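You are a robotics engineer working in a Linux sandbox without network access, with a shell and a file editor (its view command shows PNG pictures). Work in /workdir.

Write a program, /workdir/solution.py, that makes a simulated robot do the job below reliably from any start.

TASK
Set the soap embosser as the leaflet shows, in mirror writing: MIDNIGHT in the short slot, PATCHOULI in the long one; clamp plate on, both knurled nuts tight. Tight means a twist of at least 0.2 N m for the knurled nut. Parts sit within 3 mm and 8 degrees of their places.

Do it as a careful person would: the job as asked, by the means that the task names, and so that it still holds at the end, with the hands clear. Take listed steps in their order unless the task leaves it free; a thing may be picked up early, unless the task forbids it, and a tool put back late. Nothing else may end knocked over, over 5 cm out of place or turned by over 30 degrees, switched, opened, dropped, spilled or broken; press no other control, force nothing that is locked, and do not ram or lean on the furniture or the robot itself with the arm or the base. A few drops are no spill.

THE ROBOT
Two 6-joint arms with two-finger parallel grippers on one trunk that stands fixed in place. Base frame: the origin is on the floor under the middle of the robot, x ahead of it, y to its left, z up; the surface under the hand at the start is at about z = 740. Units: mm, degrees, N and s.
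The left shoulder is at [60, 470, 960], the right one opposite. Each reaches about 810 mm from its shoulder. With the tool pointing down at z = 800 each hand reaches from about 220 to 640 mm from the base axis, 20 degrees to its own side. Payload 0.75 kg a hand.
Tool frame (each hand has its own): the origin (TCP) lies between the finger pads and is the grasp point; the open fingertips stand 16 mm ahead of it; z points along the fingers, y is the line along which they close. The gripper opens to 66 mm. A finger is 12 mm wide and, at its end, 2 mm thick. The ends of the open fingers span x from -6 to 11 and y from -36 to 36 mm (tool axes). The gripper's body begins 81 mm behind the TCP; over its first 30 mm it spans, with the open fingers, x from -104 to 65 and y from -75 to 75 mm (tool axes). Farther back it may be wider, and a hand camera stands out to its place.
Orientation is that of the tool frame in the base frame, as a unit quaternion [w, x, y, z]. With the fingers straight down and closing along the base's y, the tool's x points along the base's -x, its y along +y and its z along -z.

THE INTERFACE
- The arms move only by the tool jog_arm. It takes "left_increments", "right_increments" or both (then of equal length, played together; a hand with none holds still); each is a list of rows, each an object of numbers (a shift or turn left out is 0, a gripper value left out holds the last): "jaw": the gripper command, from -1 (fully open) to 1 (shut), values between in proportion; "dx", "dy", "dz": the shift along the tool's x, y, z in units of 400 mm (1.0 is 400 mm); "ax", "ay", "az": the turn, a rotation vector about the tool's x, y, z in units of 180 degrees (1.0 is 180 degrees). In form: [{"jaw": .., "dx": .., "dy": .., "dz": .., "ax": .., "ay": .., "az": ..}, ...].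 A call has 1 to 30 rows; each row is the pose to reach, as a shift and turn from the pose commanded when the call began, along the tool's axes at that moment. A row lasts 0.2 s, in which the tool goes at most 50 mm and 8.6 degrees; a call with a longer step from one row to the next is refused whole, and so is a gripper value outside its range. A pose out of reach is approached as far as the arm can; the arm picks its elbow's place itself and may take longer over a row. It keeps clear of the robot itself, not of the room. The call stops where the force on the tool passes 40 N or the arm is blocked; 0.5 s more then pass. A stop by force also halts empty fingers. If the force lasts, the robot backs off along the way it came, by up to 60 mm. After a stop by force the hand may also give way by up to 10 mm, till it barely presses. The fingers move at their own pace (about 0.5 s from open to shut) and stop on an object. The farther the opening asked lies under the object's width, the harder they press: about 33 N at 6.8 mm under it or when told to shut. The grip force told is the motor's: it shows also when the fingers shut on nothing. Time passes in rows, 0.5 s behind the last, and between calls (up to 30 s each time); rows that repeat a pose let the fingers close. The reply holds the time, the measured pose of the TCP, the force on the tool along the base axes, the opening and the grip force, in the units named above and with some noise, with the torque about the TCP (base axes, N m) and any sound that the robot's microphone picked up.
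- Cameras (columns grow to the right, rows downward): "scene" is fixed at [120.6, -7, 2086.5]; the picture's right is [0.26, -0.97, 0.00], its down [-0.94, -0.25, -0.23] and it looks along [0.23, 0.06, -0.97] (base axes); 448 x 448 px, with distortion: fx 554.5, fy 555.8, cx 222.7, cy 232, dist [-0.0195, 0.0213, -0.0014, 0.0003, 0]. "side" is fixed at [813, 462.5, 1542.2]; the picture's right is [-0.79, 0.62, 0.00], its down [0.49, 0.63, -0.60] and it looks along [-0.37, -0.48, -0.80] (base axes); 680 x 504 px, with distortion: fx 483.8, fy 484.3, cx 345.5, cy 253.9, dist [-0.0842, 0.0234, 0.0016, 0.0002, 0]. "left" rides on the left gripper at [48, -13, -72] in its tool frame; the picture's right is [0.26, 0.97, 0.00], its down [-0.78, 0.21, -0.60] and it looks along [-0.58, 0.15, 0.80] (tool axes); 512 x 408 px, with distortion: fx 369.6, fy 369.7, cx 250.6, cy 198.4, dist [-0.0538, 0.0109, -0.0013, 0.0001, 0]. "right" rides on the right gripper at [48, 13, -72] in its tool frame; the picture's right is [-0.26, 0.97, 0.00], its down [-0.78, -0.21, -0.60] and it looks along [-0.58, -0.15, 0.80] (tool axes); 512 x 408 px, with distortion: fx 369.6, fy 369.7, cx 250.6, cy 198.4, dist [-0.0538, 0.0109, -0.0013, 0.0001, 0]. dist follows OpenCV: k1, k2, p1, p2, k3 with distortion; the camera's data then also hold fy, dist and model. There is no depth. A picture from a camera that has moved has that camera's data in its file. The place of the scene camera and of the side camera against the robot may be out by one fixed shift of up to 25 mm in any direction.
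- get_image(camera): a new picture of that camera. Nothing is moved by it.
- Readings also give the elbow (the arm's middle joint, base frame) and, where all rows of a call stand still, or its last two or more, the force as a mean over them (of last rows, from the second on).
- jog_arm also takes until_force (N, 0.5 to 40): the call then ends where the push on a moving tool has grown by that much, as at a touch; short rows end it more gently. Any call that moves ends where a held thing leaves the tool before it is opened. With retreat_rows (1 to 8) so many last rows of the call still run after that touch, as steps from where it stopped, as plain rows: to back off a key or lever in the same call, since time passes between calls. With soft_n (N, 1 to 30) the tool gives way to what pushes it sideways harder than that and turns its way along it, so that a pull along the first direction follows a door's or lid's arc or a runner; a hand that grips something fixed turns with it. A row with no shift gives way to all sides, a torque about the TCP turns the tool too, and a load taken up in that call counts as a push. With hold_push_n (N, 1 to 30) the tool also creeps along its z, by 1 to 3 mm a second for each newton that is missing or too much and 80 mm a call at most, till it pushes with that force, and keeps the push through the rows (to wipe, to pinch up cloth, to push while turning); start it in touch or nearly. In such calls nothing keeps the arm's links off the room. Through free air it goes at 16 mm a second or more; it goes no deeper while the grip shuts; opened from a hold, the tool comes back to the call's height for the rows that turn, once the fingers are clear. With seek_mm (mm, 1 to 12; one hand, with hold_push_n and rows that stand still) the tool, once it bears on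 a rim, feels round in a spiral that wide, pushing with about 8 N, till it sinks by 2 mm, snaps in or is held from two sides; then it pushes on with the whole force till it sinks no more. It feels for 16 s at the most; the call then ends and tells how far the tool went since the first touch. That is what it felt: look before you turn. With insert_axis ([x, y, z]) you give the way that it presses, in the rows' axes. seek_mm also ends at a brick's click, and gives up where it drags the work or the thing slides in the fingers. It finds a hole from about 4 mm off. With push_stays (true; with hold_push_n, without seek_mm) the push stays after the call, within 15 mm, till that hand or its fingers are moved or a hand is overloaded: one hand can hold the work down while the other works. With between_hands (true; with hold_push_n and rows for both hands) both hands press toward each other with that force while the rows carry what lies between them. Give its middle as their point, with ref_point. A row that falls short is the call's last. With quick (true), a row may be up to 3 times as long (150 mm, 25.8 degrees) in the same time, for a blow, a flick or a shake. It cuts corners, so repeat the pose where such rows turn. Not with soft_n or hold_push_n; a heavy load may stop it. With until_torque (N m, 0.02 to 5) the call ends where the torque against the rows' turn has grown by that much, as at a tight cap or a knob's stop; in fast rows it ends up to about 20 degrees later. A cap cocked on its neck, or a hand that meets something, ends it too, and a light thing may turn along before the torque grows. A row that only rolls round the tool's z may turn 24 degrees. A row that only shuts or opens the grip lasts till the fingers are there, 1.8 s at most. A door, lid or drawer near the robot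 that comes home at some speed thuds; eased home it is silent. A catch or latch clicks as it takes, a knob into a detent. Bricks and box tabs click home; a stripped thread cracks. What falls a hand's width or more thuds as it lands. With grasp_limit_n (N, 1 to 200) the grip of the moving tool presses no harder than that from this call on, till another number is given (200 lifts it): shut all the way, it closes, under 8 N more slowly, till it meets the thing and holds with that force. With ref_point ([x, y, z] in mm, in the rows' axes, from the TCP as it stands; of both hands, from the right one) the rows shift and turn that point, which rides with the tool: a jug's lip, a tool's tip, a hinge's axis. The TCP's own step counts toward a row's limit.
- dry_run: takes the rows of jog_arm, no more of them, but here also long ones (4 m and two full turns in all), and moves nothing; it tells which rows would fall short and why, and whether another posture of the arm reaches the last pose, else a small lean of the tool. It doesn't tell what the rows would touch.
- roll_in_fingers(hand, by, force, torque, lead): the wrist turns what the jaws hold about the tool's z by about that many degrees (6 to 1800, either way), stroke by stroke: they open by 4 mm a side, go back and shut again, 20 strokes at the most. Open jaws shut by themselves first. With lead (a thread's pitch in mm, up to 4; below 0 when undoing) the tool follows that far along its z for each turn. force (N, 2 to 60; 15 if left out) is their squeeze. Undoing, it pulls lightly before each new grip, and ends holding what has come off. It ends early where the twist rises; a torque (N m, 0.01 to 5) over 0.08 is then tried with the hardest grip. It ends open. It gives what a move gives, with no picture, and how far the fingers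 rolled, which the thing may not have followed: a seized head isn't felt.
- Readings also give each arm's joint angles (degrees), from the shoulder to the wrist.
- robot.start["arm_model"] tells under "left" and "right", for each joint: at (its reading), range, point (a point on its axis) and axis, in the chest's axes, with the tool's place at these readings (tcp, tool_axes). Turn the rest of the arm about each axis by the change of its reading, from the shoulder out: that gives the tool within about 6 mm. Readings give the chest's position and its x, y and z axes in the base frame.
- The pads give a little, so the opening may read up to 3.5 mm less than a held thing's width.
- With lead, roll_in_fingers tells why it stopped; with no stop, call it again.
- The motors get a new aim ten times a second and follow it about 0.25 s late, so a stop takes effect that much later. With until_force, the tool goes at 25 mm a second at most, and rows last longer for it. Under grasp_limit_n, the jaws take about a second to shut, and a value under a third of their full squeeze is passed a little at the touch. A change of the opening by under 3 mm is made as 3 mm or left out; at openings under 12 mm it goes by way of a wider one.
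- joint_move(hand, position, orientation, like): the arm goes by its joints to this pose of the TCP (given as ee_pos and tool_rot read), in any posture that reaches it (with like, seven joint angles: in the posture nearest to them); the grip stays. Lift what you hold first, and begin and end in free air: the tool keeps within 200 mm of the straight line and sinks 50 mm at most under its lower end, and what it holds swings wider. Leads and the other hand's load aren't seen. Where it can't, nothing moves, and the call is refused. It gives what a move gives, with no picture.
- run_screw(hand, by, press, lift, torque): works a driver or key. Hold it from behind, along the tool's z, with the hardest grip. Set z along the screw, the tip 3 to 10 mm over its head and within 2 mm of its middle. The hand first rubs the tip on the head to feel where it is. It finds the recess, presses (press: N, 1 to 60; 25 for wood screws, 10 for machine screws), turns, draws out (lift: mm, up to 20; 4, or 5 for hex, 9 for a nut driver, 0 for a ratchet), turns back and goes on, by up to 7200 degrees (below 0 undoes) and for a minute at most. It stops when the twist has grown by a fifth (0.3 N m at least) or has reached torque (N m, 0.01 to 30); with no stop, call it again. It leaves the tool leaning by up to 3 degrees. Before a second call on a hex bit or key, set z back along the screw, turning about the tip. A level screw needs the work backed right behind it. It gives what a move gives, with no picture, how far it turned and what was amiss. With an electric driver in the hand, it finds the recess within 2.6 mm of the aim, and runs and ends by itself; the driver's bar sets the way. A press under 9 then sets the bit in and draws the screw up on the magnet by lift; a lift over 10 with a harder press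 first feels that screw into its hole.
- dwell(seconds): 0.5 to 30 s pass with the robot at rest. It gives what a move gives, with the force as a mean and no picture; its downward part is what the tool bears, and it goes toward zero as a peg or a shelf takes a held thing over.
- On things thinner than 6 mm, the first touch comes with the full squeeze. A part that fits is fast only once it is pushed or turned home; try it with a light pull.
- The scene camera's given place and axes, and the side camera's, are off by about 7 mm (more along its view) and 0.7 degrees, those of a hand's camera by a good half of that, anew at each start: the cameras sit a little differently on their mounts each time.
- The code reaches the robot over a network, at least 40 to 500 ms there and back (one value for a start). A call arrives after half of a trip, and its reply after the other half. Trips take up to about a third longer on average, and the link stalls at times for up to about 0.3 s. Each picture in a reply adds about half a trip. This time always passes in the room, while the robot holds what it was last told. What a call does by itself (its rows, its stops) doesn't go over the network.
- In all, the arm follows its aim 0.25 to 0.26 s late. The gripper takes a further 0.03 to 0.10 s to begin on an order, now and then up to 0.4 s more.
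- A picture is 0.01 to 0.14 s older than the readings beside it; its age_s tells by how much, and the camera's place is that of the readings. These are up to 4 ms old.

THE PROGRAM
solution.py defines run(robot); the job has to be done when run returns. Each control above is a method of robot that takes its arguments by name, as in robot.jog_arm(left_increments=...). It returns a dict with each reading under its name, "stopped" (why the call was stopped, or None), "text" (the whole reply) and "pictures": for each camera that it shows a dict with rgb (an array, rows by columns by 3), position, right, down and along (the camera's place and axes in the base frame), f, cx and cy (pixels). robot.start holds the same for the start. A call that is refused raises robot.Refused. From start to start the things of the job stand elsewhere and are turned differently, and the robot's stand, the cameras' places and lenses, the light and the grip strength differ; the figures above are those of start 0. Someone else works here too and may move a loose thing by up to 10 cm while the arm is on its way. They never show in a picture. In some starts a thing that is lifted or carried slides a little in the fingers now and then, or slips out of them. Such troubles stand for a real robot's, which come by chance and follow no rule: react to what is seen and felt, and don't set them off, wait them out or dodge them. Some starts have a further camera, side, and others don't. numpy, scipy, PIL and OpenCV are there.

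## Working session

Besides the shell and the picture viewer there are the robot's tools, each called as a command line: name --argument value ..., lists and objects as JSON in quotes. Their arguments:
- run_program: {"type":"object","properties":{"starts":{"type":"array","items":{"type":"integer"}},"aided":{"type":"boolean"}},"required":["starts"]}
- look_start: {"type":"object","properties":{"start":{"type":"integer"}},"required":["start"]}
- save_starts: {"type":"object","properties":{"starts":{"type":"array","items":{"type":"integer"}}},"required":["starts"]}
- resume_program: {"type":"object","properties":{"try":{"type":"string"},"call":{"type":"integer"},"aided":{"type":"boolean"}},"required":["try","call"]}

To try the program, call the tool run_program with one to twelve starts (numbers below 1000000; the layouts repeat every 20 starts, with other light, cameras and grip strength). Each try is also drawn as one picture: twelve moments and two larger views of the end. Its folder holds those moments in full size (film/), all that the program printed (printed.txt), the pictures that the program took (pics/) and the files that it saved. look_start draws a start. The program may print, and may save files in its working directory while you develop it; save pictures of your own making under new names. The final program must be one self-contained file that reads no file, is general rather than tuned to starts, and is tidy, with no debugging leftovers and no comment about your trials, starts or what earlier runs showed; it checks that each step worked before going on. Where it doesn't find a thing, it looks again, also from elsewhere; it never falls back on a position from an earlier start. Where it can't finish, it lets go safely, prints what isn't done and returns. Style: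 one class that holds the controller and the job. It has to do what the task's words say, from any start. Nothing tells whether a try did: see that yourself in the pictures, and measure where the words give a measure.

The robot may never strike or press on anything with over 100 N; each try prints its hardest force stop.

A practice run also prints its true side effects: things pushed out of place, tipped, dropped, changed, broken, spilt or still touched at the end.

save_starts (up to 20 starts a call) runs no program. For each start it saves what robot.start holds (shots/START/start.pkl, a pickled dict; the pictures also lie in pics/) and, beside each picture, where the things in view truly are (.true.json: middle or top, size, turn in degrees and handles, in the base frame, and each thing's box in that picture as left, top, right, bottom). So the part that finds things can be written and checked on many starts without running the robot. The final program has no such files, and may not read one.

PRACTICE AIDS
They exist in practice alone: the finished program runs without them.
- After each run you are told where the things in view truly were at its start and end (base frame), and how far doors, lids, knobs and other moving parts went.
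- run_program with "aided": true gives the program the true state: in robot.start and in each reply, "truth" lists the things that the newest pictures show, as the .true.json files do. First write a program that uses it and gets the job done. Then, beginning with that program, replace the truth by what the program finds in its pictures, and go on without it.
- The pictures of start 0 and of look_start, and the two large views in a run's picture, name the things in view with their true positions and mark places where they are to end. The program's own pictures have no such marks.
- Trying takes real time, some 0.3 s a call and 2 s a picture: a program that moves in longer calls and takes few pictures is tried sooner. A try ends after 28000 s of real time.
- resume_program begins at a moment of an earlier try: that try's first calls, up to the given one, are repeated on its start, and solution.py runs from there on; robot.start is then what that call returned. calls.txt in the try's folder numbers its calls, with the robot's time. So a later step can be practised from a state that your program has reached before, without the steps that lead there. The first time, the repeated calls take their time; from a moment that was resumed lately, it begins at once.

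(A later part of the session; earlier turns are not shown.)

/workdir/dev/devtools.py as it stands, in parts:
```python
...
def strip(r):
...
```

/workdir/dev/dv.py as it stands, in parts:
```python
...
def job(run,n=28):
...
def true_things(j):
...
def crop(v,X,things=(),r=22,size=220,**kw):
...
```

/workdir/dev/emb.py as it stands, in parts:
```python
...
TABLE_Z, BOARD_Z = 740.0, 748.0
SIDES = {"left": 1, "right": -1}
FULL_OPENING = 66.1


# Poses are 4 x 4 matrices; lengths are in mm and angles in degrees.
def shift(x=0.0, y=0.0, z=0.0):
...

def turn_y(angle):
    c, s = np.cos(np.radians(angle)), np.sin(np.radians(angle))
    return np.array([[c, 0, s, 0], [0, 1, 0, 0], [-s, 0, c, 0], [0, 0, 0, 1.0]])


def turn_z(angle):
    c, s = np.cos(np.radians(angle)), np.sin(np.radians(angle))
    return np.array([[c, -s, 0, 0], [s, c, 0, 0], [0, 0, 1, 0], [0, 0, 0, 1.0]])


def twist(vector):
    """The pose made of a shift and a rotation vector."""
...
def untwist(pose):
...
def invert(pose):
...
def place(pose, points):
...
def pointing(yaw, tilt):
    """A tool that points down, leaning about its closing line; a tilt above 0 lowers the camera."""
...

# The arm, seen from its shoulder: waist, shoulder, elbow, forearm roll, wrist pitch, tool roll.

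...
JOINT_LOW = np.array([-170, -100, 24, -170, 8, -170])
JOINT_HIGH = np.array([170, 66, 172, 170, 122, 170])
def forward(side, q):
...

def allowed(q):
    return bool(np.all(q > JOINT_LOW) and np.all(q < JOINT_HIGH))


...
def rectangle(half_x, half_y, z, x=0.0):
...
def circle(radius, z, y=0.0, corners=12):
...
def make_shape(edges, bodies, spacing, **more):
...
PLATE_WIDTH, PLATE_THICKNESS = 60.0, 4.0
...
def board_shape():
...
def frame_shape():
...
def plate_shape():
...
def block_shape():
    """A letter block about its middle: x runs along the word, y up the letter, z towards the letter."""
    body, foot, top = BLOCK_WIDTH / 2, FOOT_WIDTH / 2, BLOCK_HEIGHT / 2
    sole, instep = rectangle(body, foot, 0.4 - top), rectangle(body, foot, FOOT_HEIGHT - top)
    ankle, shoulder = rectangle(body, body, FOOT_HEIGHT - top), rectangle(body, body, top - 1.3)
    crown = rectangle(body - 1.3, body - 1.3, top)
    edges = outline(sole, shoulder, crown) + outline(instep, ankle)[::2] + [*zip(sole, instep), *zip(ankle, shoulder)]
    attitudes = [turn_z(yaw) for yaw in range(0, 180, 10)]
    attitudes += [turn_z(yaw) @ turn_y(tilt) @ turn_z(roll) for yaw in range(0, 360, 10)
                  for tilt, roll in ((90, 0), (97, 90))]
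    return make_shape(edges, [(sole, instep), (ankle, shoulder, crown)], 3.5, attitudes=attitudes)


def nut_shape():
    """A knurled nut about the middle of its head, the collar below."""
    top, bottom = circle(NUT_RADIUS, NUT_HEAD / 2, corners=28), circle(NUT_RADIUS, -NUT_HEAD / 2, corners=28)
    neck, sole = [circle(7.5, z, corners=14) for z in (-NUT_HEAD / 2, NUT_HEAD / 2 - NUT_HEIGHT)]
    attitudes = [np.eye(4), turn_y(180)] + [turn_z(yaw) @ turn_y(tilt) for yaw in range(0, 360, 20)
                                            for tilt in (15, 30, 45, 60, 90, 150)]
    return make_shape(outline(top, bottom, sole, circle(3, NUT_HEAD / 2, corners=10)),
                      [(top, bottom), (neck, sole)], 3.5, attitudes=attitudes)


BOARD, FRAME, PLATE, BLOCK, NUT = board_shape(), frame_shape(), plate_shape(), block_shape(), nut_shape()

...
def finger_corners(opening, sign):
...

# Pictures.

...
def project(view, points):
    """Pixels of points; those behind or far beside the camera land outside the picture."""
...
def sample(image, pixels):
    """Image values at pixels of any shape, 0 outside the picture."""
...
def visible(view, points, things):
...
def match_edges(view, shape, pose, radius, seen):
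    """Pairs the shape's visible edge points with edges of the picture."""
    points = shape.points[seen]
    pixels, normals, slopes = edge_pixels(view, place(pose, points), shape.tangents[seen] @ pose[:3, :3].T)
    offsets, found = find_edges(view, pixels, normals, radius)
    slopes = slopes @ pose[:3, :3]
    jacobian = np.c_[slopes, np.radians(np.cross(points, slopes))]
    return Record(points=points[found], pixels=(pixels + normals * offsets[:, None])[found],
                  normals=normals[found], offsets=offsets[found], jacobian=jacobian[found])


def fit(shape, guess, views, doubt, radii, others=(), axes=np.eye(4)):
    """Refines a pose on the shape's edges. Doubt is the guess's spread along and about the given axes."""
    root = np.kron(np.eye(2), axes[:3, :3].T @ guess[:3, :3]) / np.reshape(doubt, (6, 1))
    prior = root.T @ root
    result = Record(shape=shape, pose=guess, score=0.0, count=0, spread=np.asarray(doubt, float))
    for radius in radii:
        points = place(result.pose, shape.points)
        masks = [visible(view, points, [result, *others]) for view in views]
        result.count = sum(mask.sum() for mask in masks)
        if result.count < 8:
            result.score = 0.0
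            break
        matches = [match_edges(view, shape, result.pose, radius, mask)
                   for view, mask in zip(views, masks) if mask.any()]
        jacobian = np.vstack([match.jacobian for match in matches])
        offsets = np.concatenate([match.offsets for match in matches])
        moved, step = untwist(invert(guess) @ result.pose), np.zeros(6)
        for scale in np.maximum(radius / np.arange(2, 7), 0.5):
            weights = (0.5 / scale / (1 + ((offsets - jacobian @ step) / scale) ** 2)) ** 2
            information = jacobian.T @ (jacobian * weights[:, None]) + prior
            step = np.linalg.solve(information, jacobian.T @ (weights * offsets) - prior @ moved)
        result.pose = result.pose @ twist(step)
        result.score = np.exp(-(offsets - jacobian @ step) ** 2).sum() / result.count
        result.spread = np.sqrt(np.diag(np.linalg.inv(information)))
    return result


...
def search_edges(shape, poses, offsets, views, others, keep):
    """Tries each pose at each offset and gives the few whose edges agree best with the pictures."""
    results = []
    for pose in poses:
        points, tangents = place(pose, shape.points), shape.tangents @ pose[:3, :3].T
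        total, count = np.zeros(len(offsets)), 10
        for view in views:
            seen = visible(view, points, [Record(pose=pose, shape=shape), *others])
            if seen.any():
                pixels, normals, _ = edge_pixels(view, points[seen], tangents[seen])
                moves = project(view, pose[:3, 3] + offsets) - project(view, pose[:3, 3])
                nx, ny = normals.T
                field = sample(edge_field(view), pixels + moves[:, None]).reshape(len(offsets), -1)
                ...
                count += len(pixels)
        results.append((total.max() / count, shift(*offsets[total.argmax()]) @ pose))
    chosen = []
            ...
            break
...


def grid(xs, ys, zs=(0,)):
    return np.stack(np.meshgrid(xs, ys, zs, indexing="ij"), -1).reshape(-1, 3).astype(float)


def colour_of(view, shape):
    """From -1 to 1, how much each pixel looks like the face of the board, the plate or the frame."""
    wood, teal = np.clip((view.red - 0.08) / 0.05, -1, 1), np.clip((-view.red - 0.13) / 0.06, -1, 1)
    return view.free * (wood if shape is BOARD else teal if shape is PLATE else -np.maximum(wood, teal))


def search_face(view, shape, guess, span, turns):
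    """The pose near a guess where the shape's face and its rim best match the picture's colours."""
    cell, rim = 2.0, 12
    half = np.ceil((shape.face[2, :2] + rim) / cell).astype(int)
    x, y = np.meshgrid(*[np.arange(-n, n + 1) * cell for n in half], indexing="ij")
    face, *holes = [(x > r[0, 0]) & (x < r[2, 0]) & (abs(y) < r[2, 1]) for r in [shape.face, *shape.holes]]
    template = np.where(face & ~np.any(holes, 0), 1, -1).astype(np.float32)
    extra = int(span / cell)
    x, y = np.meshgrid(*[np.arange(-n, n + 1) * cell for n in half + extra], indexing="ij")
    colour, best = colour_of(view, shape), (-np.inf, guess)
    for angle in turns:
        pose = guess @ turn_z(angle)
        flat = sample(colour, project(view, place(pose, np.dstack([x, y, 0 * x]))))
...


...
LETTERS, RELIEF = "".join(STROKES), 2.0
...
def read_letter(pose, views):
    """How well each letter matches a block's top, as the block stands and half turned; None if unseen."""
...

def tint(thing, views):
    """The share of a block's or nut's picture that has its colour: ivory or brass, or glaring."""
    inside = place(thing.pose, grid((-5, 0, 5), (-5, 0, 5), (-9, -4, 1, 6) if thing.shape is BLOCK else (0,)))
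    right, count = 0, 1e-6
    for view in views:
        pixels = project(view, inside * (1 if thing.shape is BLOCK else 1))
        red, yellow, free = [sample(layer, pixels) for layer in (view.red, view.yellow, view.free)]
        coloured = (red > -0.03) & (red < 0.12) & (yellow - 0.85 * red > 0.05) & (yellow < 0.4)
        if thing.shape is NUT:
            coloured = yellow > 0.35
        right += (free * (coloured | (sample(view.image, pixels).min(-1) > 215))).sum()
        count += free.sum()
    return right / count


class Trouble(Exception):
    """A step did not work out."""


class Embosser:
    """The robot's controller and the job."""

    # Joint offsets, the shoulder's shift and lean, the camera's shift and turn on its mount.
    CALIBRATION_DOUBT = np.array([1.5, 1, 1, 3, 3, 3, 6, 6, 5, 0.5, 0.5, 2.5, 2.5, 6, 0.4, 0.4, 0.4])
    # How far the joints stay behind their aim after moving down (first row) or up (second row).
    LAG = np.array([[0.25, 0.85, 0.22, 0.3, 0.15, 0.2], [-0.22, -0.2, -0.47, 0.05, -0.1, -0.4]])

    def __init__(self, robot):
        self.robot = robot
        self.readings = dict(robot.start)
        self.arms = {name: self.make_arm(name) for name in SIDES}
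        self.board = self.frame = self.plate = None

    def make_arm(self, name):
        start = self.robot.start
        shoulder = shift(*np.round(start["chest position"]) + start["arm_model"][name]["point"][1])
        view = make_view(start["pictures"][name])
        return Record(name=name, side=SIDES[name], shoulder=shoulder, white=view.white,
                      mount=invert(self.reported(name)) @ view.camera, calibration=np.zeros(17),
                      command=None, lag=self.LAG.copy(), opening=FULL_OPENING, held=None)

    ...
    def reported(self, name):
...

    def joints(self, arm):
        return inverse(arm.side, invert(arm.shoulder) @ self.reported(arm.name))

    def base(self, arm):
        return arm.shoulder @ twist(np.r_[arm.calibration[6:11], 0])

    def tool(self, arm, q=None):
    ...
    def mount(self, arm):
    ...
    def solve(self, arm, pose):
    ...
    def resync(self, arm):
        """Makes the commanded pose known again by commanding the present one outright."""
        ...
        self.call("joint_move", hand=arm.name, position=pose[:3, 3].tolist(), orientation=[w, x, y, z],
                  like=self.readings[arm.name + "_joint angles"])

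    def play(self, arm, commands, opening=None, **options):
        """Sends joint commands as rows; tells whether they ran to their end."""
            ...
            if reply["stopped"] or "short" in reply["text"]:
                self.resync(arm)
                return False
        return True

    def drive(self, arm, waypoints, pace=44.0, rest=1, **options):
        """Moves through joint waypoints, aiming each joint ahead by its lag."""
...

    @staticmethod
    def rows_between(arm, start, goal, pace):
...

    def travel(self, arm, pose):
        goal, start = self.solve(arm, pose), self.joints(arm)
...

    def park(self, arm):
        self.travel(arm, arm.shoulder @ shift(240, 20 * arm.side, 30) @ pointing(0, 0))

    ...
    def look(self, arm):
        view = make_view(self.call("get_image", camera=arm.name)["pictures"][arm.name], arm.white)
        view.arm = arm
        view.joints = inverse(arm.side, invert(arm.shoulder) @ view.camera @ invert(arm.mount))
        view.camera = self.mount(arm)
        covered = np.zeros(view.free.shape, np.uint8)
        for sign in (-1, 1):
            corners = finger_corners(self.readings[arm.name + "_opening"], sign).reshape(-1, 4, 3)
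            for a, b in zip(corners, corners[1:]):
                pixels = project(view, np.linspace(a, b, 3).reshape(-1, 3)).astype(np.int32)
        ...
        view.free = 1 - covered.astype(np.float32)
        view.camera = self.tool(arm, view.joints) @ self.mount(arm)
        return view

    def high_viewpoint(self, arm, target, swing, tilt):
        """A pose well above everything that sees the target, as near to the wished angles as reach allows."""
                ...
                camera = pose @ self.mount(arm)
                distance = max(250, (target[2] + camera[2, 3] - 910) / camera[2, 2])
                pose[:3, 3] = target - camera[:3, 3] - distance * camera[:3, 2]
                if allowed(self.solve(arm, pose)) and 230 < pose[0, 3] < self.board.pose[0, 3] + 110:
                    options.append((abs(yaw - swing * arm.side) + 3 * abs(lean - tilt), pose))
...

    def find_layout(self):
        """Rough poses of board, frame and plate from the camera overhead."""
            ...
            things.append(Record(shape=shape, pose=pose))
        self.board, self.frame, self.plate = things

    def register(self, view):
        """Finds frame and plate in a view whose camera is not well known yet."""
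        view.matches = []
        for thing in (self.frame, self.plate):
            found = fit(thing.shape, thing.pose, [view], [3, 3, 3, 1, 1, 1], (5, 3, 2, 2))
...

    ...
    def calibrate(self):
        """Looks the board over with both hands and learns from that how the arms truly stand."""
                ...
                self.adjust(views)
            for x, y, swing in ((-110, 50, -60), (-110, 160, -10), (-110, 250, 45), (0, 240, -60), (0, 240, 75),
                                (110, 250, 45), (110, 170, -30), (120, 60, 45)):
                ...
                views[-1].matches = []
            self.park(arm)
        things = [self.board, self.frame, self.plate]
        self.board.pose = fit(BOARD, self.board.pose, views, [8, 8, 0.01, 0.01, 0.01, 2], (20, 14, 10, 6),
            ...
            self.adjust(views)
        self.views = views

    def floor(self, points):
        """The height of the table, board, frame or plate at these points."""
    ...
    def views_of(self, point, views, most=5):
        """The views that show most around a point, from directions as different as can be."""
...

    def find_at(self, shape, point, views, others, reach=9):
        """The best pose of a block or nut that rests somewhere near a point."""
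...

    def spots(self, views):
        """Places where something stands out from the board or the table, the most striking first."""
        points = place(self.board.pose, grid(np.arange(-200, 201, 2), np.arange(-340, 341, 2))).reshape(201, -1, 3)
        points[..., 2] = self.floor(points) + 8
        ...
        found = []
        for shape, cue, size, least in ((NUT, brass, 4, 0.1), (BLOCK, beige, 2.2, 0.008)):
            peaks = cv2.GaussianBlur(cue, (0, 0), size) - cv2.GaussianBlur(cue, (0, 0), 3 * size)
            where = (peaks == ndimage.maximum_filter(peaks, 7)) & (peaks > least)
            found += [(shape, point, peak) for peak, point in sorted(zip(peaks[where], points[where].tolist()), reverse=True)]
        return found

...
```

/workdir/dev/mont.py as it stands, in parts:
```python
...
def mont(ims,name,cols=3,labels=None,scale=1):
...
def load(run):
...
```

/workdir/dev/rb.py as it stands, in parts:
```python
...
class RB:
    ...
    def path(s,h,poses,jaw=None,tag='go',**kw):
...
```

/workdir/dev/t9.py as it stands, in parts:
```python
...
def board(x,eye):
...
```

View /workdir/v/a.png

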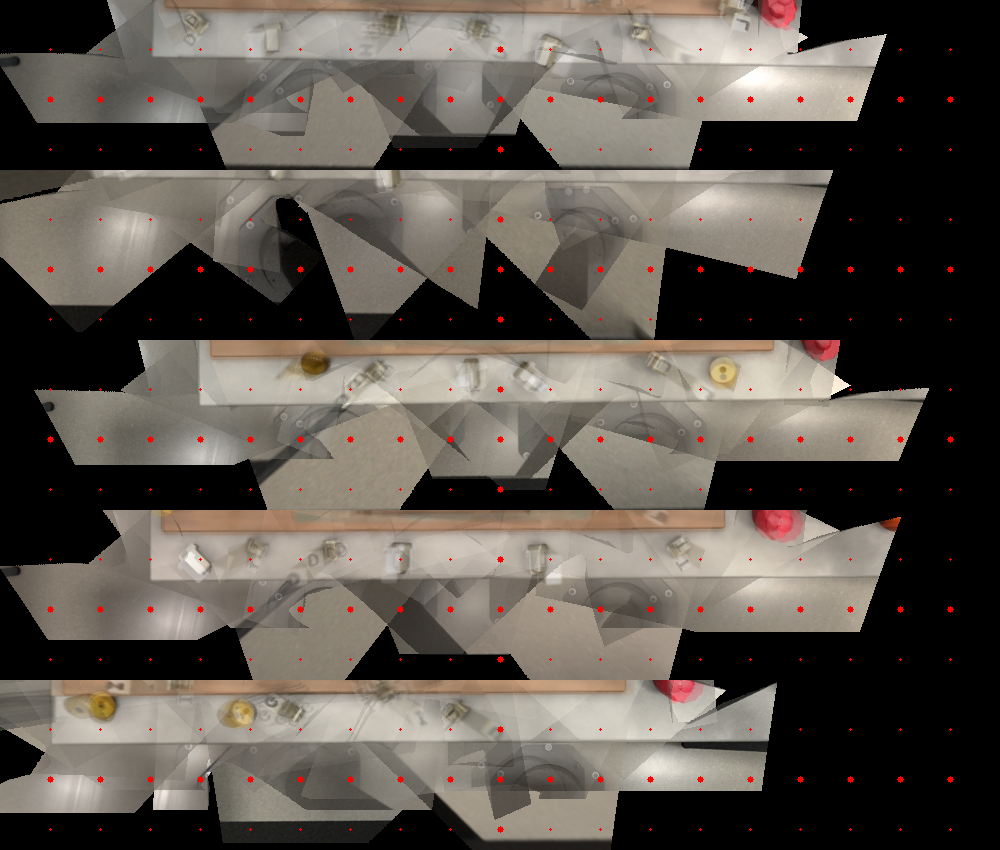

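```bash
cd /workdir; export OMP_NUM_THREADS=1; python3 - <<'E'
s=open('dev/emb.py').read()
def sub(a,b,new):
    global s
    i=s.index(a); k=s.index(b,i) if b else len(s)
    s=s[:i]+new+s[k:]
def rep(a,b):
    global s
    assert s.count(a)==1,(a,s.count(a)); s=s.replace(a,b)
sub('def grid(','def colour_of','')
rep('''# The arm, seen from''','''def grid(xs, ys, zs=(0,)):
    return np.stack(np.meshgrid(xs, ys, zs, indexing="ij"), -1).reshape(-1, 3).astype(float)


def unit(vector):
    return np.asarray(vector) / np.linalg.norm(vector)


def angle(a, b):
    return np.degrees(np.arccos(np.clip(unit(a) @ unit(b), -1, 1)))


def apart(a, b):
    return np.linalg.norm(a[:3, 3] - b[:3, 3])


def without(things, *some):
    return [thing for thing in things if not any(thing is one for one in some)]


# The arm, seen from''')
s=s.replace('for angle in turns:\n        pose = guess @ turn_z(angle)','for yaw in turns:\n        pose = guess @ turn_z(yaw)')
s=s.replace('def turn_y(angle):\n    c, s = np.cos(np.radians(angle)), np.sin(np.radians(angle))','def turn_y(degrees):\n    c, s = np.cos(np.radians(degrees)), np.sin(np.radians(degrees))')
s=s.replace('def turn_z(angle):\n    c, s = np.cos(np.radians(angle)), np.sin(np.radians(angle))','def turn_z(degrees):\n    c, s = np.cos(np.radians(degrees)), np.sin(np.radians(degrees))')
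rep('''def allowed(q):
    return bool(np.all(q > JOINT_LOW) and np.all(q < JOINT_HIGH))
''','''def jacobian(side, q):
    """How the tool moves, in its own axes, for a degree of each joint."""
    back = invert(forward(side, q))
    return np.array([untwist(back @ forward(side, q + step)) for step in 0.01 * np.eye(6)]).T / 0.01


def leeway(q):
    """How many degrees the joints are from their nearest limit."""
    return min((q - JOINT_LOW).min(), (JOINT_HIGH - q).min())
''')
s=s.replace('allowed(self.solve(arm, pose))','leeway(self.solve(arm, pose)) > 0')
s=s.replace('jacobian = np.c_[slopes','effect = np.c_[slopes').replace('jacobian=jacobian[found]','effect=effect[found]').replace('jacobian = np.vstack([match.jacobian','effect = np.vstack([match.effect').replace('offsets - jacobian @','offsets - effect @').replace('jacobian.T @ (jacobian *','effect.T @ (effect *').replace('jacobian.T @ (weights','effect.T @ (weights')
sub('BOARD, FRAME, PLATE, BLOCK, NUT =','# Pictures.','''def battens_shape():
    bodies = [(rectangle(39, 6, z) + [0, y, 0] for z in (-PLATE_THICKNESS, -16)) for y in (-84, 84)]
    return make_shape([], [tuple(rings) for rings in bodies], 5)


BOARD, FRAME, PLATE, BLOCK, NUT = board_shape(), frame_shape(), plate_shape(), block_shape(), nut_shape()
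BATTENS = battens_shape()


def distance(points, thing):
    """About how far each point is from a thing; below 0 inside it."""
    local = place(invert(thing.pose), points)
    return np.min([(local @ planes[:, :3].T + planes[:, 3]).max(-1) for planes in thing.shape.solids], 0)


def resting(shape, attitude, x, y, floor):
    return shift(x, y, floor - place(attitude, shape.corners)[:, 2].min()) @ attitude


# The hand in tool axes. A finger's sections give z, its span in x and its span outward from the opening.

FINGER = np.array([(16, -1, 8.5, 0, 2), (0, -7, 13.5, 0.5, 7), (-20, -15, 19, 1.5, 15.5),
                   (-40, -24, 29, 3, 24), (-55, -29, 32, 4, 25)])
HAND_BOXES = [((-22, -58, -74), (22, 58, -58)), ((-30, -76, -97), (30, 76, -74)), ((40, -27, -93), (67, 27, -70)),
              ((-110, -23, -150), (-38, 23, -100)), ((-45, -40, -220), (35, 40, -120))]
PLATFORM_X, PLATFORM_Z = 210.0, 838.0


def finger_sections(heights, across):
    sections = [[np.interp(-z, -FINGER[:, 0], column) for column in FINGER.T] for z in heights]
    return np.array([grid(np.linspace(low, high, across), (inner, outer), [z])
                     for z, low, high, inner, outer in sections])


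def box_surface(low, high):
    points = grid(*[np.linspace(a, b, 2 + int((b - a) / 18)) for a, b in zip(low, high)])
    return points[((points == low) | (points == high)).any(1)]


FINGER_POINTS = finger_sections([16, 13, 10, 6, 2, -2, -7, -13, -20, -28, -37, -46, -55], 4).reshape(-1, 3)
PALM_POINTS = np.vstack([box_surface(*box) for box in HAND_BOXES])


def hand_points(opening):
    finger = FINGER_POINTS + [0, opening / 2, 0]
    return np.vstack([finger, finger * [1, -1, 1], PALM_POINTS])


''')
rep('bodies = [(rectangle(39, 6, z) + [0, y, 0] for z in (-PLATE_THICKNESS, -16)) for y in (-84, 84)]\n    return make_shape([], [tuple(rings) for rings in bodies], 5)',
    'return make_shape([], [[rectangle(39, 6, z) + [0, y, 0] for z in (-PLATE_THICKNESS, -16)] for y in (-84, 84)], 5)')
rep('''            corners = finger_corners(self.readings[arm.name + "_opening"], sign).reshape(-1, 4, 3)
''','''            corners = (finger_sections(FINGER[:, 0], 2) + [0, self.opening(arm) / 2, 0]) * [1, sign, 1]
''')
sub('def tint(','class Trouble','''def tint(thing, views):
    """The share of a block's or nut's picture that has its colour, ivory or brass, or that glares."""
    heights = (-9, -4, 1, 6) if thing.shape is BLOCK else (-2, 2)
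    inside, right, count = place(thing.pose, grid((-5, 0, 5), (-5, 0, 5), heights)), 0, 5
    for view in views:
        pixels = project(view, inside)
        red, yellow, free = [sample(layer, pixels) for layer in (view.red, view.yellow, view.free)]
        ivory = (red > -0.03) & (red < 0.12) & (yellow - 0.85 * red > 0.05) & (yellow < 0.4)
        glare = sample(view.image, pixels).min(-1) > 215
        right += (free * (glare | (ivory if thing.shape is BLOCK else yellow > 0.35))).sum()
        count += free.sum()
    return right / count


def judge(thing, views):
    """Reads a found thing's letter and rates, from 0 to 1, how sure it is to be what it seems."""
    thing.letters = read_letter(thing.pose, views) if thing.shape is BLOCK else None
    thing.merit = thing.score * min(1, tint(thing, views) / 0.55) * min(1, thing.count / 60)
    if thing.shape is BLOCK and upright(thing):
        thing.merit *= 0.7 if thing.letters is None else min(1, thing.letters.max() / 0.8)
    return thing


def upright(thing):
    return thing.pose[2, 2] > 0.94


def blank_out(view, points, margin):
    """Marks what the hull of some points covers in a view as not to be looked at."""
    covered = np.zeros(view.free.shape, np.uint8)
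    for group in points:
        cv2.fillConvexPoly(covered, cv2.convexHull(project(view, group).round().astype(np.int32)), 1)
    view.free = view.free * (cv2.dilate(covered, np.ones((2 * margin + 1,) * 2, np.uint8)) == 0)
    view.field = None


''')
sub('        covered = np.zeros(view.free.shape, np.uint8)\n        for sign','        view.camera = self.tool(arm, view.joints)','''        sections = finger_sections(FINGER[:, 0], 2) + [0, self.opening(arm) / 2, 0]
        blank_out(view, [np.linspace(a, b, 3).reshape(-1, 3) * [1, sign, 1]
                         for a, b in zip(sections, sections[1:]) for sign in (-1, 1)], 3)
        view.free[:4] = view.free[-4:] = view.free[:, :4] = view.free[:, -4:] = 0
''')
rep('''        results.append((total.max() / count''','''        for other in others:
            total[distance(place(pose, shape.core) + offsets[:, None], other).min(1) < 3] = -count
        results.append((total.max() / count''')
rep("3.5, attitudes=attitudes)\n\n\ndef nut_shape","3.5, attitudes=attitudes,\n                      core=grid((-2, 2), (-2, 2), (-8, 0, 8)))\n\n\ndef nut_shape")
rep("[(top, bottom), (neck, sole)], 3.5, attitudes=attitudes)","[(top, bottom), (neck, sole)], 3.5, attitudes=attitudes, core=circle(7, 0))")
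rep('''        self.board = self.frame = self.plate = None
''','''        self.board = self.frame = self.plate = self.battens = self.clutter = None
        self.loose, self.rows = [], {row: [] for row in WORDS}
''')
rep('FULL_OPENING = 66.1\n','FULL_OPENING = 66.1\nWORDS = {1: "MIDNIGHT", -1: "PATCHOULI"}\n')
rep("command=None, lag=self.LAG.copy(), opening=FULL_OPENING, held=None)","command=None, in_step=False, lag=self.LAG.copy(), opening=FULL_OPENING, held=None, grip=None)")
sub('    def joints(self','    def base(','''    def opening(self, arm):
        return self.readings[arm.name + "_opening"]

    def joints(self, arm):
        """The joint readings, their rounding mended with the help of the tool's pose."""
        q = np.delete(self.readings[arm.name + "_joint angles"], 2)
        weights = np.repeat([0.3, 0.3], 3)
        slopes = jacobian(arm.side, q) * weights[:, None]
        miss = untwist(invert(arm.shoulder @ forward(arm.side, q)) @ self.reported(arm.name)) * weights
        return q + np.linalg.solve(slopes.T @ slopes + np.eye(6), slopes.T @ miss)

''')
rep("        weights = np.repeat([0.3, 0.3], 3)\n        slopes = jacobian(arm.side, q) * weights[:, None]\n","        slopes = 0.3 * jacobian(arm.side, q)\n")
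rep("miss = untwist(invert(arm.shoulder @ forward(arm.side, q)) @ self.reported(arm.name)) * weights","miss = 0.3 * untwist(invert(arm.shoulder @ forward(arm.side, q)) @ self.reported(arm.name))")
rep('''                  like=self.readings[arm.name + "_joint angles"])
''','''                  like=self.readings[arm.name + "_joint angles"])
        arm.in_step = True
''')
rep('''                self.resync(arm)
                return False''','''                arm.command, arm.in_step = self.joints(arm), False
                return False''')
sub('    def drive(','    @staticmethod','''    def drive(self, arm, waypoints, pace=44.0, rest=1, free=True, **options):
        """Moves through joint waypoints, aiming each joint ahead by its lag, which free moves teach anew."""
        commands, start = [arm.command], self.joints(arm)
        q, ways = start, np.zeros(6, int)
        for goal in waypoints:
            moving = abs(goal - q) > 0.04
            ways = np.where(moving, np.sign(goal - q), ways)
            aim = np.where(moving, goal - np.where(ways > 0, arm.lag[1], arm.lag[0]), commands[-1])
            commands += self.rows_between(arm, commands[-1], aim, pace)
            q = np.where(moving, goal, q)
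        done = self.play(arm, commands[1:] + commands[-1:] * rest, **options)
        if done and free:
            now = self.joints(arm)
            for joint in np.flatnonzero(ways):
                edge, lag = int(ways[joint] > 0), now[joint] - arm.command[joint]
                usual = self.LAG[:, joint] + np.clip(lag - self.LAG[edge, joint], -1.0, 1.0)
                if abs(now[joint] - start[joint]) > 6:
                    arm.lag[:, joint] = usual
                arm.lag[edge, joint] = usual[edge]
        return done

    def slide(self, arm, *poses, pace=8.0, **options):
        """Moves the tool slowly along straight lines through some poses."""
        waypoints, last = [], self.tool(arm)
        for pose in poses:
            way = untwist(invert(last) @ pose)
            count = 1 + int(np.linalg.norm(way) / 14)
            waypoints += [self.solve(arm, last @ twist(way * (i + 1) / count)) for i in range(count)]
            last = pose
        return self.drive(arm, np.clip(waypoints, JOINT_LOW - 4, JOINT_HIGH + 4), pace, **options)

    def settle(self, arm, pose, tolerance, point=np.eye(4), tries=5):
        """Brings the tool to a pose in small steps, by the wrist where it can, which moves most finely.

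        The tolerance counts along and about the axes of a point that rides with the tool."""
        for _ in range(tries):
            q = self.joints(arm)
            here = self.tool(arm, q) @ point
            miss = untwist(invert(here) @ pose @ point) / tolerance
            if abs(miss).max() < 1:
                return True
            slopes = np.array([untwist(invert(here) @ self.tool(arm, q + step) @ point)
                               for step in 0.01 * np.eye(6)]).T / 0.01 / np.reshape(tolerance, (6, 1))
            step = np.linalg.solve(slopes.T @ slopes + np.diag(self.RELUCTANCE), slopes.T @ miss)
            self.drive(arm, [q + step], rest=0)
        return False

''')
rep('''    def __init__(self, robot):''','''    # How unwilling each joint is to make a fine correction.
    RELUCTANCE = np.array([8, 8, 8, 0.3, 0.3, 0.1])

    def __init__(self, robot):''')
sub('    def travel(','    def park(','''    def obstacles(self):
        things = [self.board, self.frame, self.plate, self.battens, *self.loose, *self.rows[1], *self.rows[-1]]
        return [thing for thing in things if thing]

    def crowding(self, points, things, room=3.0):
        """How badly some points crowd the table, the robot's platform, the clutter and the given things."""
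        gaps = [points[:, 2].min() - TABLE_Z, np.maximum(points[:, 0] - PLATFORM_X, points[:, 2] - PLATFORM_Z).min()]
        low = points[points[:, 2] < 800 + room]
        for thing in things:
            near = low[np.linalg.norm(low - thing.pose[:3, 3], axis=1) < thing.shape.radius + room]
            if len(near):
                gaps.append(distance(near, thing).min())
        cost = (np.clip(room - np.array(gaps), 0, None) ** 2).sum()
        if self.clutter is not None:
            heights = sample(self.clutter, (points[:, 1::-1] + self.MAP_MARGIN) / self.MAP_CELL)
            cost += np.clip(TABLE_Z + heights - points[:, 2], 0, 30)[heights > 1].sum() / 150
        return cost

    def route(self, arm, goal, height):
        """Joint waypoints to a goal that keep the tool above a height on the way, as far as it can reach."""
        ends = []
        for q in (self.joints(arm), goal):
            ends.append(self.raised(arm, q, height))
        floors = np.linspace(*[self.tool(arm, q)[2, 3] for q in ends], 9)
        return [self.raised(arm, q, floor - 10) for q, floor in zip(np.linspace(*ends, 9), floors)] + [goal]

    def raised(self, arm, q, height):
        pose = self.tool(arm, q)
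        if pose[2, 3] < height:
            q = np.clip(self.solve(arm, shift(z=height - pose[2, 3]) @ pose), JOINT_LOW, JOINT_HIGH)
        return q

    def travel(self, arm, pose, **options):
        """Goes to a pose over the lowest way that is clear."""
        if not arm.in_step:
            self.resync(arm)
        points, things, routes = hand_points(self.opening(arm)), without(self.obstacles(), arm.held), []
        if arm.held:
            points = np.vstack([points, place(arm.grip, arm.held.shape.points)])
        for height in (835, 875, 920, 970):
            route = self.route(arm, self.solve(arm, pose), height)
            between = [q for a, b in zip(route[:-2], route[1:-1]) for q in np.linspace(a, b, 3)[1:]]
            cost = sum(self.crowding(place(self.tool(arm, q), points), things, 12) for q in between)
            routes.append((cost + height / 100, route))
            if cost < 0.5:
                break
        if not self.drive(arm, min(routes, key=lambda entry: entry[0])[1], **options):
            raise Trouble("the arm was stopped on its way")

''')
rep('''    # How unwilling''','''    MAP_CELL, MAP_MARGIN = 6.0, 720.0
    # How unwilling''')
# calibration without the survey views
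sub('            for x, y, swing in ((-110, 50','            self.park(arm)\n        things','''            views += self.scan(arm, views)
''')
rep('''        self.views = views

''','''        self.battens = Record(shape=BATTENS, pose=self.plate.pose)
        return views

    def scan(self, arm, earlier):
        """Takes views of the hand's half of the work until every place has been seen a few times."""
        cells = place(self.board.pose, grid(range(-170, 171, 34), arm.side * np.arange(-20, 301, 32), [10]))
        sample_view = self.look(arm)

        def sees(view):
            return visible(view, cells, []) & (np.linalg.norm(cells - view.camera[:3, 3], axis=1) < 350)

        options = []
        for i, (x, y, _) in enumerate(grid((-130, -45, 45, 130), (30, 110, 190, 260))):
            for swing in (-60 + i % 3 * 20, 40 + i % 4 * 20):
                pose = self.high_viewpoint(arm, place(self.board.pose, [x, y * arm.side, 0]), swing, -25)
                if pose is not None:
                    sample_view.camera = pose @ self.mount(arm)
                    options.append((pose, sees(sample_view)))
        counts, poses = np.sum([np.zeros(len(cells))] + [sees(view) for view in earlier], 0), []
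        while options and len(poses) < 12 and (counts < 3).mean() > 0.02:
            options.sort(key=lambda option: (option[1] * 0.3 ** counts).sum())
            pose, seen = options.pop()
            poses.append(pose)
            counts += seen
        views = []
        while poses:
            here = self.joints(arm)
            poses.sort(key=lambda pose: -abs(self.solve(arm, pose) - here).max())
            self.travel(arm, poses.pop())
            views.append(self.look(arm))
        return views

    def map_clutter(self, views):
        """Heights to keep above: a bank around the work, and coloured things as far as the views allow them."""
        steps = np.arange(300) * self.MAP_CELL - self.MAP_MARGIN
        cells = grid(steps, steps, [TABLE_Z])
        local = place(invert(self.board.pose), cells)
        outside = (abs(local[:, :2]) - BOARD.face[2, :2]).max(1)
        heights = (np.clip(2 * (outside - 55), 0, 80) + np.clip(3 * (outside - 140), 0, 150)) * (local[:, 0] > -150)
        around, levels = (outside > 10) & (outside < 170) & (local[:, 0] > -150), np.arange(6, 160, 8)
        voxels = cells[around, None] + grid([0], [0], levels)
        coloured, clear = np.zeros(voxels.shape[:2]), np.zeros(voxels.shape[:2])
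        for view in views:
            mask = cv2.morphologyEx(np.uint8((view.red < -0.1) | (view.red > 0.35)), cv2.MORPH_CLOSE, np.ones((25, 25)))
            pixels = project(view, voxels)
            coloured += sample(view.free * mask, pixels) > 0.5
            clear += sample(view.free * (1 - mask), pixels) > 0.5
        solid = np.cumprod((coloured > 0) & (clear < 0.15 * coloured + 0.5) | (coloured + clear == 0), axis=1)
        heights[around] = np.maximum(heights[around], (solid * levels).max(1) * (coloured[:, 0] > 0))
        self.clutter = heights.reshape(len(steps), -1).astype(np.float32)

''')
rep("        view.arm = arm\n","        view.arm, view.matches = arm, []\n")
rep("        view.matches = []\n        for thing in (self.frame","        for thing in (self.frame")
sub('    def find_at(','    def spots(','''    def find_at(self, shape, point, views, others, reach=12):
        """The best pose of a block or nut that rests somewhere near a point."""
        views = self.views_of(point, views)
        others = [thing for thing in without(others, self.board, self.battens) if distance(point, thing) < 40]
        poses = [resting(shape, attitude, *point[:2], floor) for attitude in shape.attitudes
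                 for floor in np.unique(self.floor(point + grid((-7, 7), (-7, 7))))]
        steps = np.arange(-reach, reach + 0.1, 1.5)
        guesses = search_edges(shape, poses, grid(steps, steps), views[:4], others, 4)
        fits = [judge(fit(shape, guess, views, [2, 2, 1, 3, 3, 6], (3, 2, 2), others), views) for guess in guesses]
        return max(fits, key=lambda found: found.merit)

''')
sub('            found += [(shape, point, peak)',None,'''            found += [(shape, point) for point in points[where]]
        return found

    def viewpoint(self, target, wish, arms, distance=165):
        """An arm and a clear pose from which its camera sees a target, as nearly from a wished side as can be."""
        options = []
        for arm in arms:
            for yaw, tilt, _ in grid(range(0, 360, 15), range(-40, 31, 10)):
                pose = pointing(yaw, tilt)
                camera = pose @ self.mount(arm)
                pose[:3, 3] = target - camera[:3, 3] - distance * camera[:3, 2]
                q = self.solve(arm, pose)
                if leeway(q) > 3:
                    effort = abs(q - self.joints(arm)).max() / 15 if arm is self.busy else 15
                    options.append([angle(-camera[:3, 2], wish) + effort, arm, pose])
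        for _, arm, pose in sorted(options, key=lambda option: option[0]):
            if self.crowding(place(pose, hand_points(FULL_OPENING)), self.obstacles(), 12) < 2:
                return arm, pose
        return None, None

    def use(self, arm):
        """Makes room for an arm by parking the other."""
        if self.busy and self.busy is not arm:
            self.park(self.busy)
        self.busy = arm

    def close_views(self, target, wishes):
        views = []
        for wish in wishes:
            arm, pose = self.viewpoint(target, wish, self.arms.values())
            if arm:
                self.use(arm)
                self.travel(arm, pose, opening=FULL_OPENING)
                views.append(self.look(arm))
        return views

    def inspect(self, thing, views):
        """Finds a doubtful thing anew with the help of closer views."""
        point = thing.pose[:3, 3]
        wishes = [(0.3, 0.3, 1), (-0.3, -0.3, 1)]
        if thing.shape is BLOCK and not upright(thing):
            wishes[0] = thing.pose[:3, 2] + [0, 0, 0.8]
        return self.find_at(thing.shape, point, views + self.close_views(point, wishes), self.obstacles())

    def survey(self, views):
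        """Finds all loose blocks and nuts; a second round looks for those that touch others."""
        self.loose = []
        for second_round in (False, True):
            for thing in self.obstacles():
                if thing.shape in (BLOCK, NUT):
                    for view in views:
                        blank_out(view, [place(thing.pose, body) for body in thing.shape.bodies], 0)
            finds = []
            for shape, point in self.spots(views):
                seeing = self.views_of(point, views)
                near = any(distance(point, thing) < 25 for thing in self.loose)
                probes = [Record(shape=shape, pose=shift(*point + offset)) for offset in grid((-6, 0, 6), (-6, 0, 6))]
                if near == second_round and seeing and max(tint(probe, seeing) for probe in probes) > 0.25:
                    finds.append(self.find_at(shape, point, views, self.obstacles()))
            for found in sorted(finds, key=lambda found: -found.merit):
                if 0.27 < found.merit < 0.5 and self.has_room(found):
                    found = self.inspect(found, views)
                if found.merit > 0.42 and self.has_room(found):
                    self.loose.append(found)

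    def has_room(self, thing):
        core = place(thing.pose, thing.shape.core)
        return all(distance(core, other).min() > 2 for other in without(self.obstacles(), self.board, thing))

    def start(self):
        for arm in self.arms.values():
            self.park(arm)
        self.find_layout()
        views = self.calibrate()
        self.map_clutter(views)
        self.survey(views)
''')
rep("if thing.shape in (BLOCK, NUT):","if thing.shape is BLOCK or thing.shape is NUT:")
rep("self.battens = self.clutter = None","self.battens = self.clutter = self.busy = None")
rep('''Places where something stands out from the board or the table, the most striking first.''','''Places where something stands out from the board or the table.''')
rep('''        self.board, self.frame, self.plate = things
''','''        self.board, self.frame, self.plate = things
''')
rep('''grid(np.arange(-200, 201, 2), np.arange(-340, 341, 2))).reshape(201, -1, 3)''','''grid(np.arange(-180, 201, 2), np.arange(-330, 311, 2))).reshape(191, -1, 3)''')
rep("(BLOCK, beige, 2.2, 0.008)","(BLOCK, beige, 2.2, 0.01)")
rep('''        options = []
        for arm in arms:
            for yaw''','''        options = []
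        for arm in arms:
            here = self.joints(arm)
            for yaw''')
rep("abs(q - self.joints(arm)).max() / 15","abs(q - here).max() / 15")
rep("def viewpoint(self, target, wish, arms, distance=165)","def viewpoint(self, target, wish, arms, span=165)")
rep("pose[:3, 3] = target - camera[:3, 3] - distance * camera[:3, 2]\n                q =","pose[:3, 3] = target - camera[:3, 3] - span * camera[:3, 2]\n                q =")
rep("distance = max(250,","span = max(250,"); rep("- distance * camera[:3, 2]","- span * camera[:3, 2]")
rep('''        ends = []
        for q in (self.joints(arm), goal):
            ends.append(self.raised(arm, q, height))
''','''        ends = [self.raised(arm, q, height) for q in (self.joints(arm), goal)]
''')
open('dev/emb.py','w').write(s)
E
cat >> dev/devtools.py <<'E'

import io
def _shapes():
    import emb
    return {n:getattr(emb,n) for n in ('BOARD','FRAME','PLATE','BLOCK','NUT','BATTENS')}
def dump(job,path,**more):
    S={id(v):k for k,v in _shapes().items()}
    class P(pickle.Pickler):
        def persistent_id(s,o): return S.get(id(o))
    P(open(path,'wb')).dump({**{k:v for k,v in job.__dict__.items() if k!='robot' and not callable(v)},'readings':strip(job.readings),**more})
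def undump(path,robot=None):
    import emb
    S=_shapes()
    class U(pickle.Unpickler):
        def persistent_load(s,k): return S[k]
    j=emb.Embosser.__new__(emb.Embosser); j.__dict__.update(U(open(path,'rb')).load()); j.robot=robot
    if robot is not None: j.readings.update(robot.start)
    return j
E
cat > t.py <<'E'
import sys; sys.path.insert(0,'dev')
from dv import *
ims=[]
for run in sys.argv[1:]:
    j=job(run); j.battens=Record(shape=BATTENS,pose=j.plate.pose); T=true_things(j); t0=time.time(); j.map_clutter(j.views); t1=time.time()
    ins=[]
    def inspect(th,views): ins.append('%s%.2f/%.0f'%('n' if th.shape is NUT else '',th.merit,min(np.linalg.norm(th.pose[:3,3]-t.p) for t in T))); return th
    j.inspect=inspect; j.survey(j.views); t2=time.time()
    B=[t for t in j.loose if t.shape is BLOCK]
    miss=[t.name for t in T if min(np.linalg.norm(b.pose[:3,3]-t.p) for b in B)>3]
    print(run,'%.0f %.0f s'%(t1-t0,t2-t1),len(B),len(j.loose)-len(B),''.join(LETTERS[b.letters.max(1).argmax()] if b.letters is not None else '?' for b in B),'miss',miss,'inspect',*ins,flush=True)
    dump(j,j.robot.dir+'/state.pkl',views=None)
E
python3 t.py 005_start{0,1,2,3,4,7} > o1.txt 2>&1 & python3 t.py 005_start{8,9,13,14,16,19} > o2.txt 2>&1; wait; cat o1.txt o2.txt
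```

```text
005_start0 1 49 s 18 2 CT??LNTEMH?IUOIGPD miss [] inspect 0.34/108 0.27/113
005_start1 0 31 s 18 2 HDHTGITEDO?PANM?UC miss [] inspect n0.41/162
005_start2 0 51 s 18 2 LTU?TNHGODEP?IIH?I miss [] inspect
005_start3 1 44 s 18 2 ?H?PTMONLIE?TA?DG? miss [] inspect 0.49/1 n0.34/115
005_start4 1 66 s 19 2 IO?HGEDCMT?L?IN?T?? miss [] inspect 0.45/24
005_start7 1 49 s 18 2 ITGLHE?MCDIHPT??UI miss [] inspect 0.45/45 0.28/91
005_start8 1 53 s 18 2 LIHE??CH?PT?IDN??? miss [] inspect
005_start9 0 52 s 16 2 IMOLCDIETATN?UP? miss ['G', 'H', 'H'] inspect 0.36/2 0.35/2 0.29/87
005_start13 1 45 s 18 2 I?TNHUCPI?ADGEM?IH miss [] inspect
005_start14 1 48 s 18 2 TIHDLCTENI?P??M??A miss [] inspect n0.35/108
005_start16 0 65 s 18 2 TTIPCIU?DL?MGNEAH? miss [] inspect
005_start19 0 51 s 18 2 H?G?OIECUDPAITML?? miss [] inspect 0.29/116
```

```bash
cd /workdir; export OMP_NUM_THREADS=1; cat > t.py <<'E'
import sys; sys.path.insert(0,'dev')
from dv import *
ims=[];lab=[]
for run in ('005_start9','005_start4'):
    j=job(run); s=undump(j.robot.dir+'/state.pkl'); T=true_things(j); B=[t for t in s.loose if t.shape is BLOCK]
    pts=[(t.name,t.p) for t in T if min(np.linalg.norm(b.pose[:3,3]-t.p) for b in B)>3]+[('m',b.pose[:3,3]) for b in B if b.merit<.5]
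    for n,p in pts:
        vs=j.views_of(p,j.views); print(n,place(invert(j.board.pose),p),len(vs))
        for v in (vs*4)[:4]: ims.append(crop(v,p,s.loose,r=34,size=200)); lab.append(n)
    c=cv2.applyColorMap((s.clutter[140:260,40:220]*1.2).clip(0,255).astype(np.uint8)[::-1,::-1],cv2.COLORMAP_JET); ims+= [c]; lab+=['']
    while len(ims)%4: ims.append(c*0); lab.append('')
mont(ims,'v/a.png',6,lab)
E
python3 t.py
```

```text
G [ 76.94 255.64  14.  ] 3
H [151.94 209.64   0.  ] 1
H [-11.06 205.64  14.  ] 5
m [131.   109.78  -1.02] 5
```

View /workdir/v/a.png

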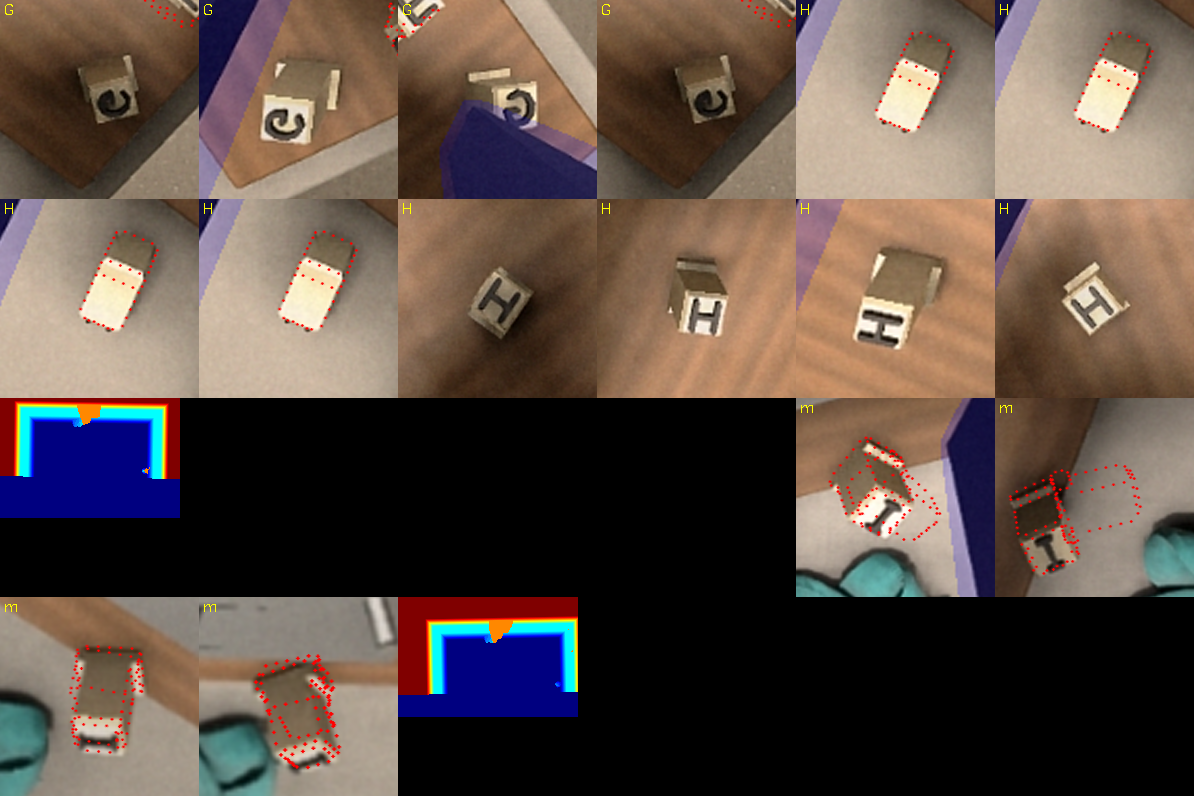

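```bash
cd /workdir; export OMP_NUM_THREADS=1; cat > t.py <<'E'
import sys; sys.path.insert(0,'dev')
from dv import *
import glob
for run in sorted(glob.glob('runs/005*')):
    j=job(run[5:]); T=true_things(j); o=[]
    def st(P):
        a=[]
        for p in P:
            for v in j.views_of(p,j.views):
                px=project(v,p+grid((-3,0,3),(-3,0,3),(0,))); ok=(sample(v.free,px)>.9)&(sample(v.image,px).min(-1)<215)
                a+=list(np.c_[sample(v.red,px),sample(v.yellow,px)][ok])
        a=np.array(a); b=a[:,1]-.85*a[:,0]
        return 'r%3d %3d b%3d %3d'%(*100*np.percentile(a[:,0],[10,90]),*100*np.percentile(b,[10,90]))
    print(run[9:].ljust(8),'block',st([t.p for t in T]),'| wood',st(place(j.board.pose,grid((-90,-30,30,90),(-230,-160,160,230)))),'| table',st(place(j.board.pose,grid((-145,145),(-230,-160,-90,200,250),[-8]))))
E
python3 t.py
```

```text
start0   block r  0   8 b  0   9 | wood r 15  23 b -2   4 | table r  0   3 b -1   5
start1   block r  0  11 b  0  13 | wood r 13  22 b -4   5 | table r -2   0 b -2   0
start13  block r  0   8 b  1  10 | wood r 14  22 b -4   4 | table r -1   9 b -2  15
start14  block r  0   8 b  0  12 | wood r 12  23 b -4   6 | table r -2   1 b -2   4
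start16  block r  0   9 b  3  12 | wood r 14  23 b -3   6 | table r  0   4 b  0   7
start19  block r  1   8 b  2   9 | wood r 11  22 b -2   5 | table r  0   1 b  0   2
start2   block r  0   9 b  0  11 | wood r 14  22 b -3   4 | table r  0   1 b -2   2
start3   block r -1   9 b  0  12 | wood r 12  23 b -2   6 | table r  0   1 b -1   2
start4   block r -2   8 b -3   9 | wood r 14  22 b -4   2 | table r -2   4 b -2  11
start7   block r  0   8 b  0  11 | wood r 14  23 b -3   4 | table r  0   2 b -1   8
start8   block r -2   8 b -1  10 | wood r 14  22 b -3   4 | table r  0   3 b  0   7
start9   block r -3   9 b  0  12 | wood r 13  22 b -4   6 | table r -2   4 b -2   7
```

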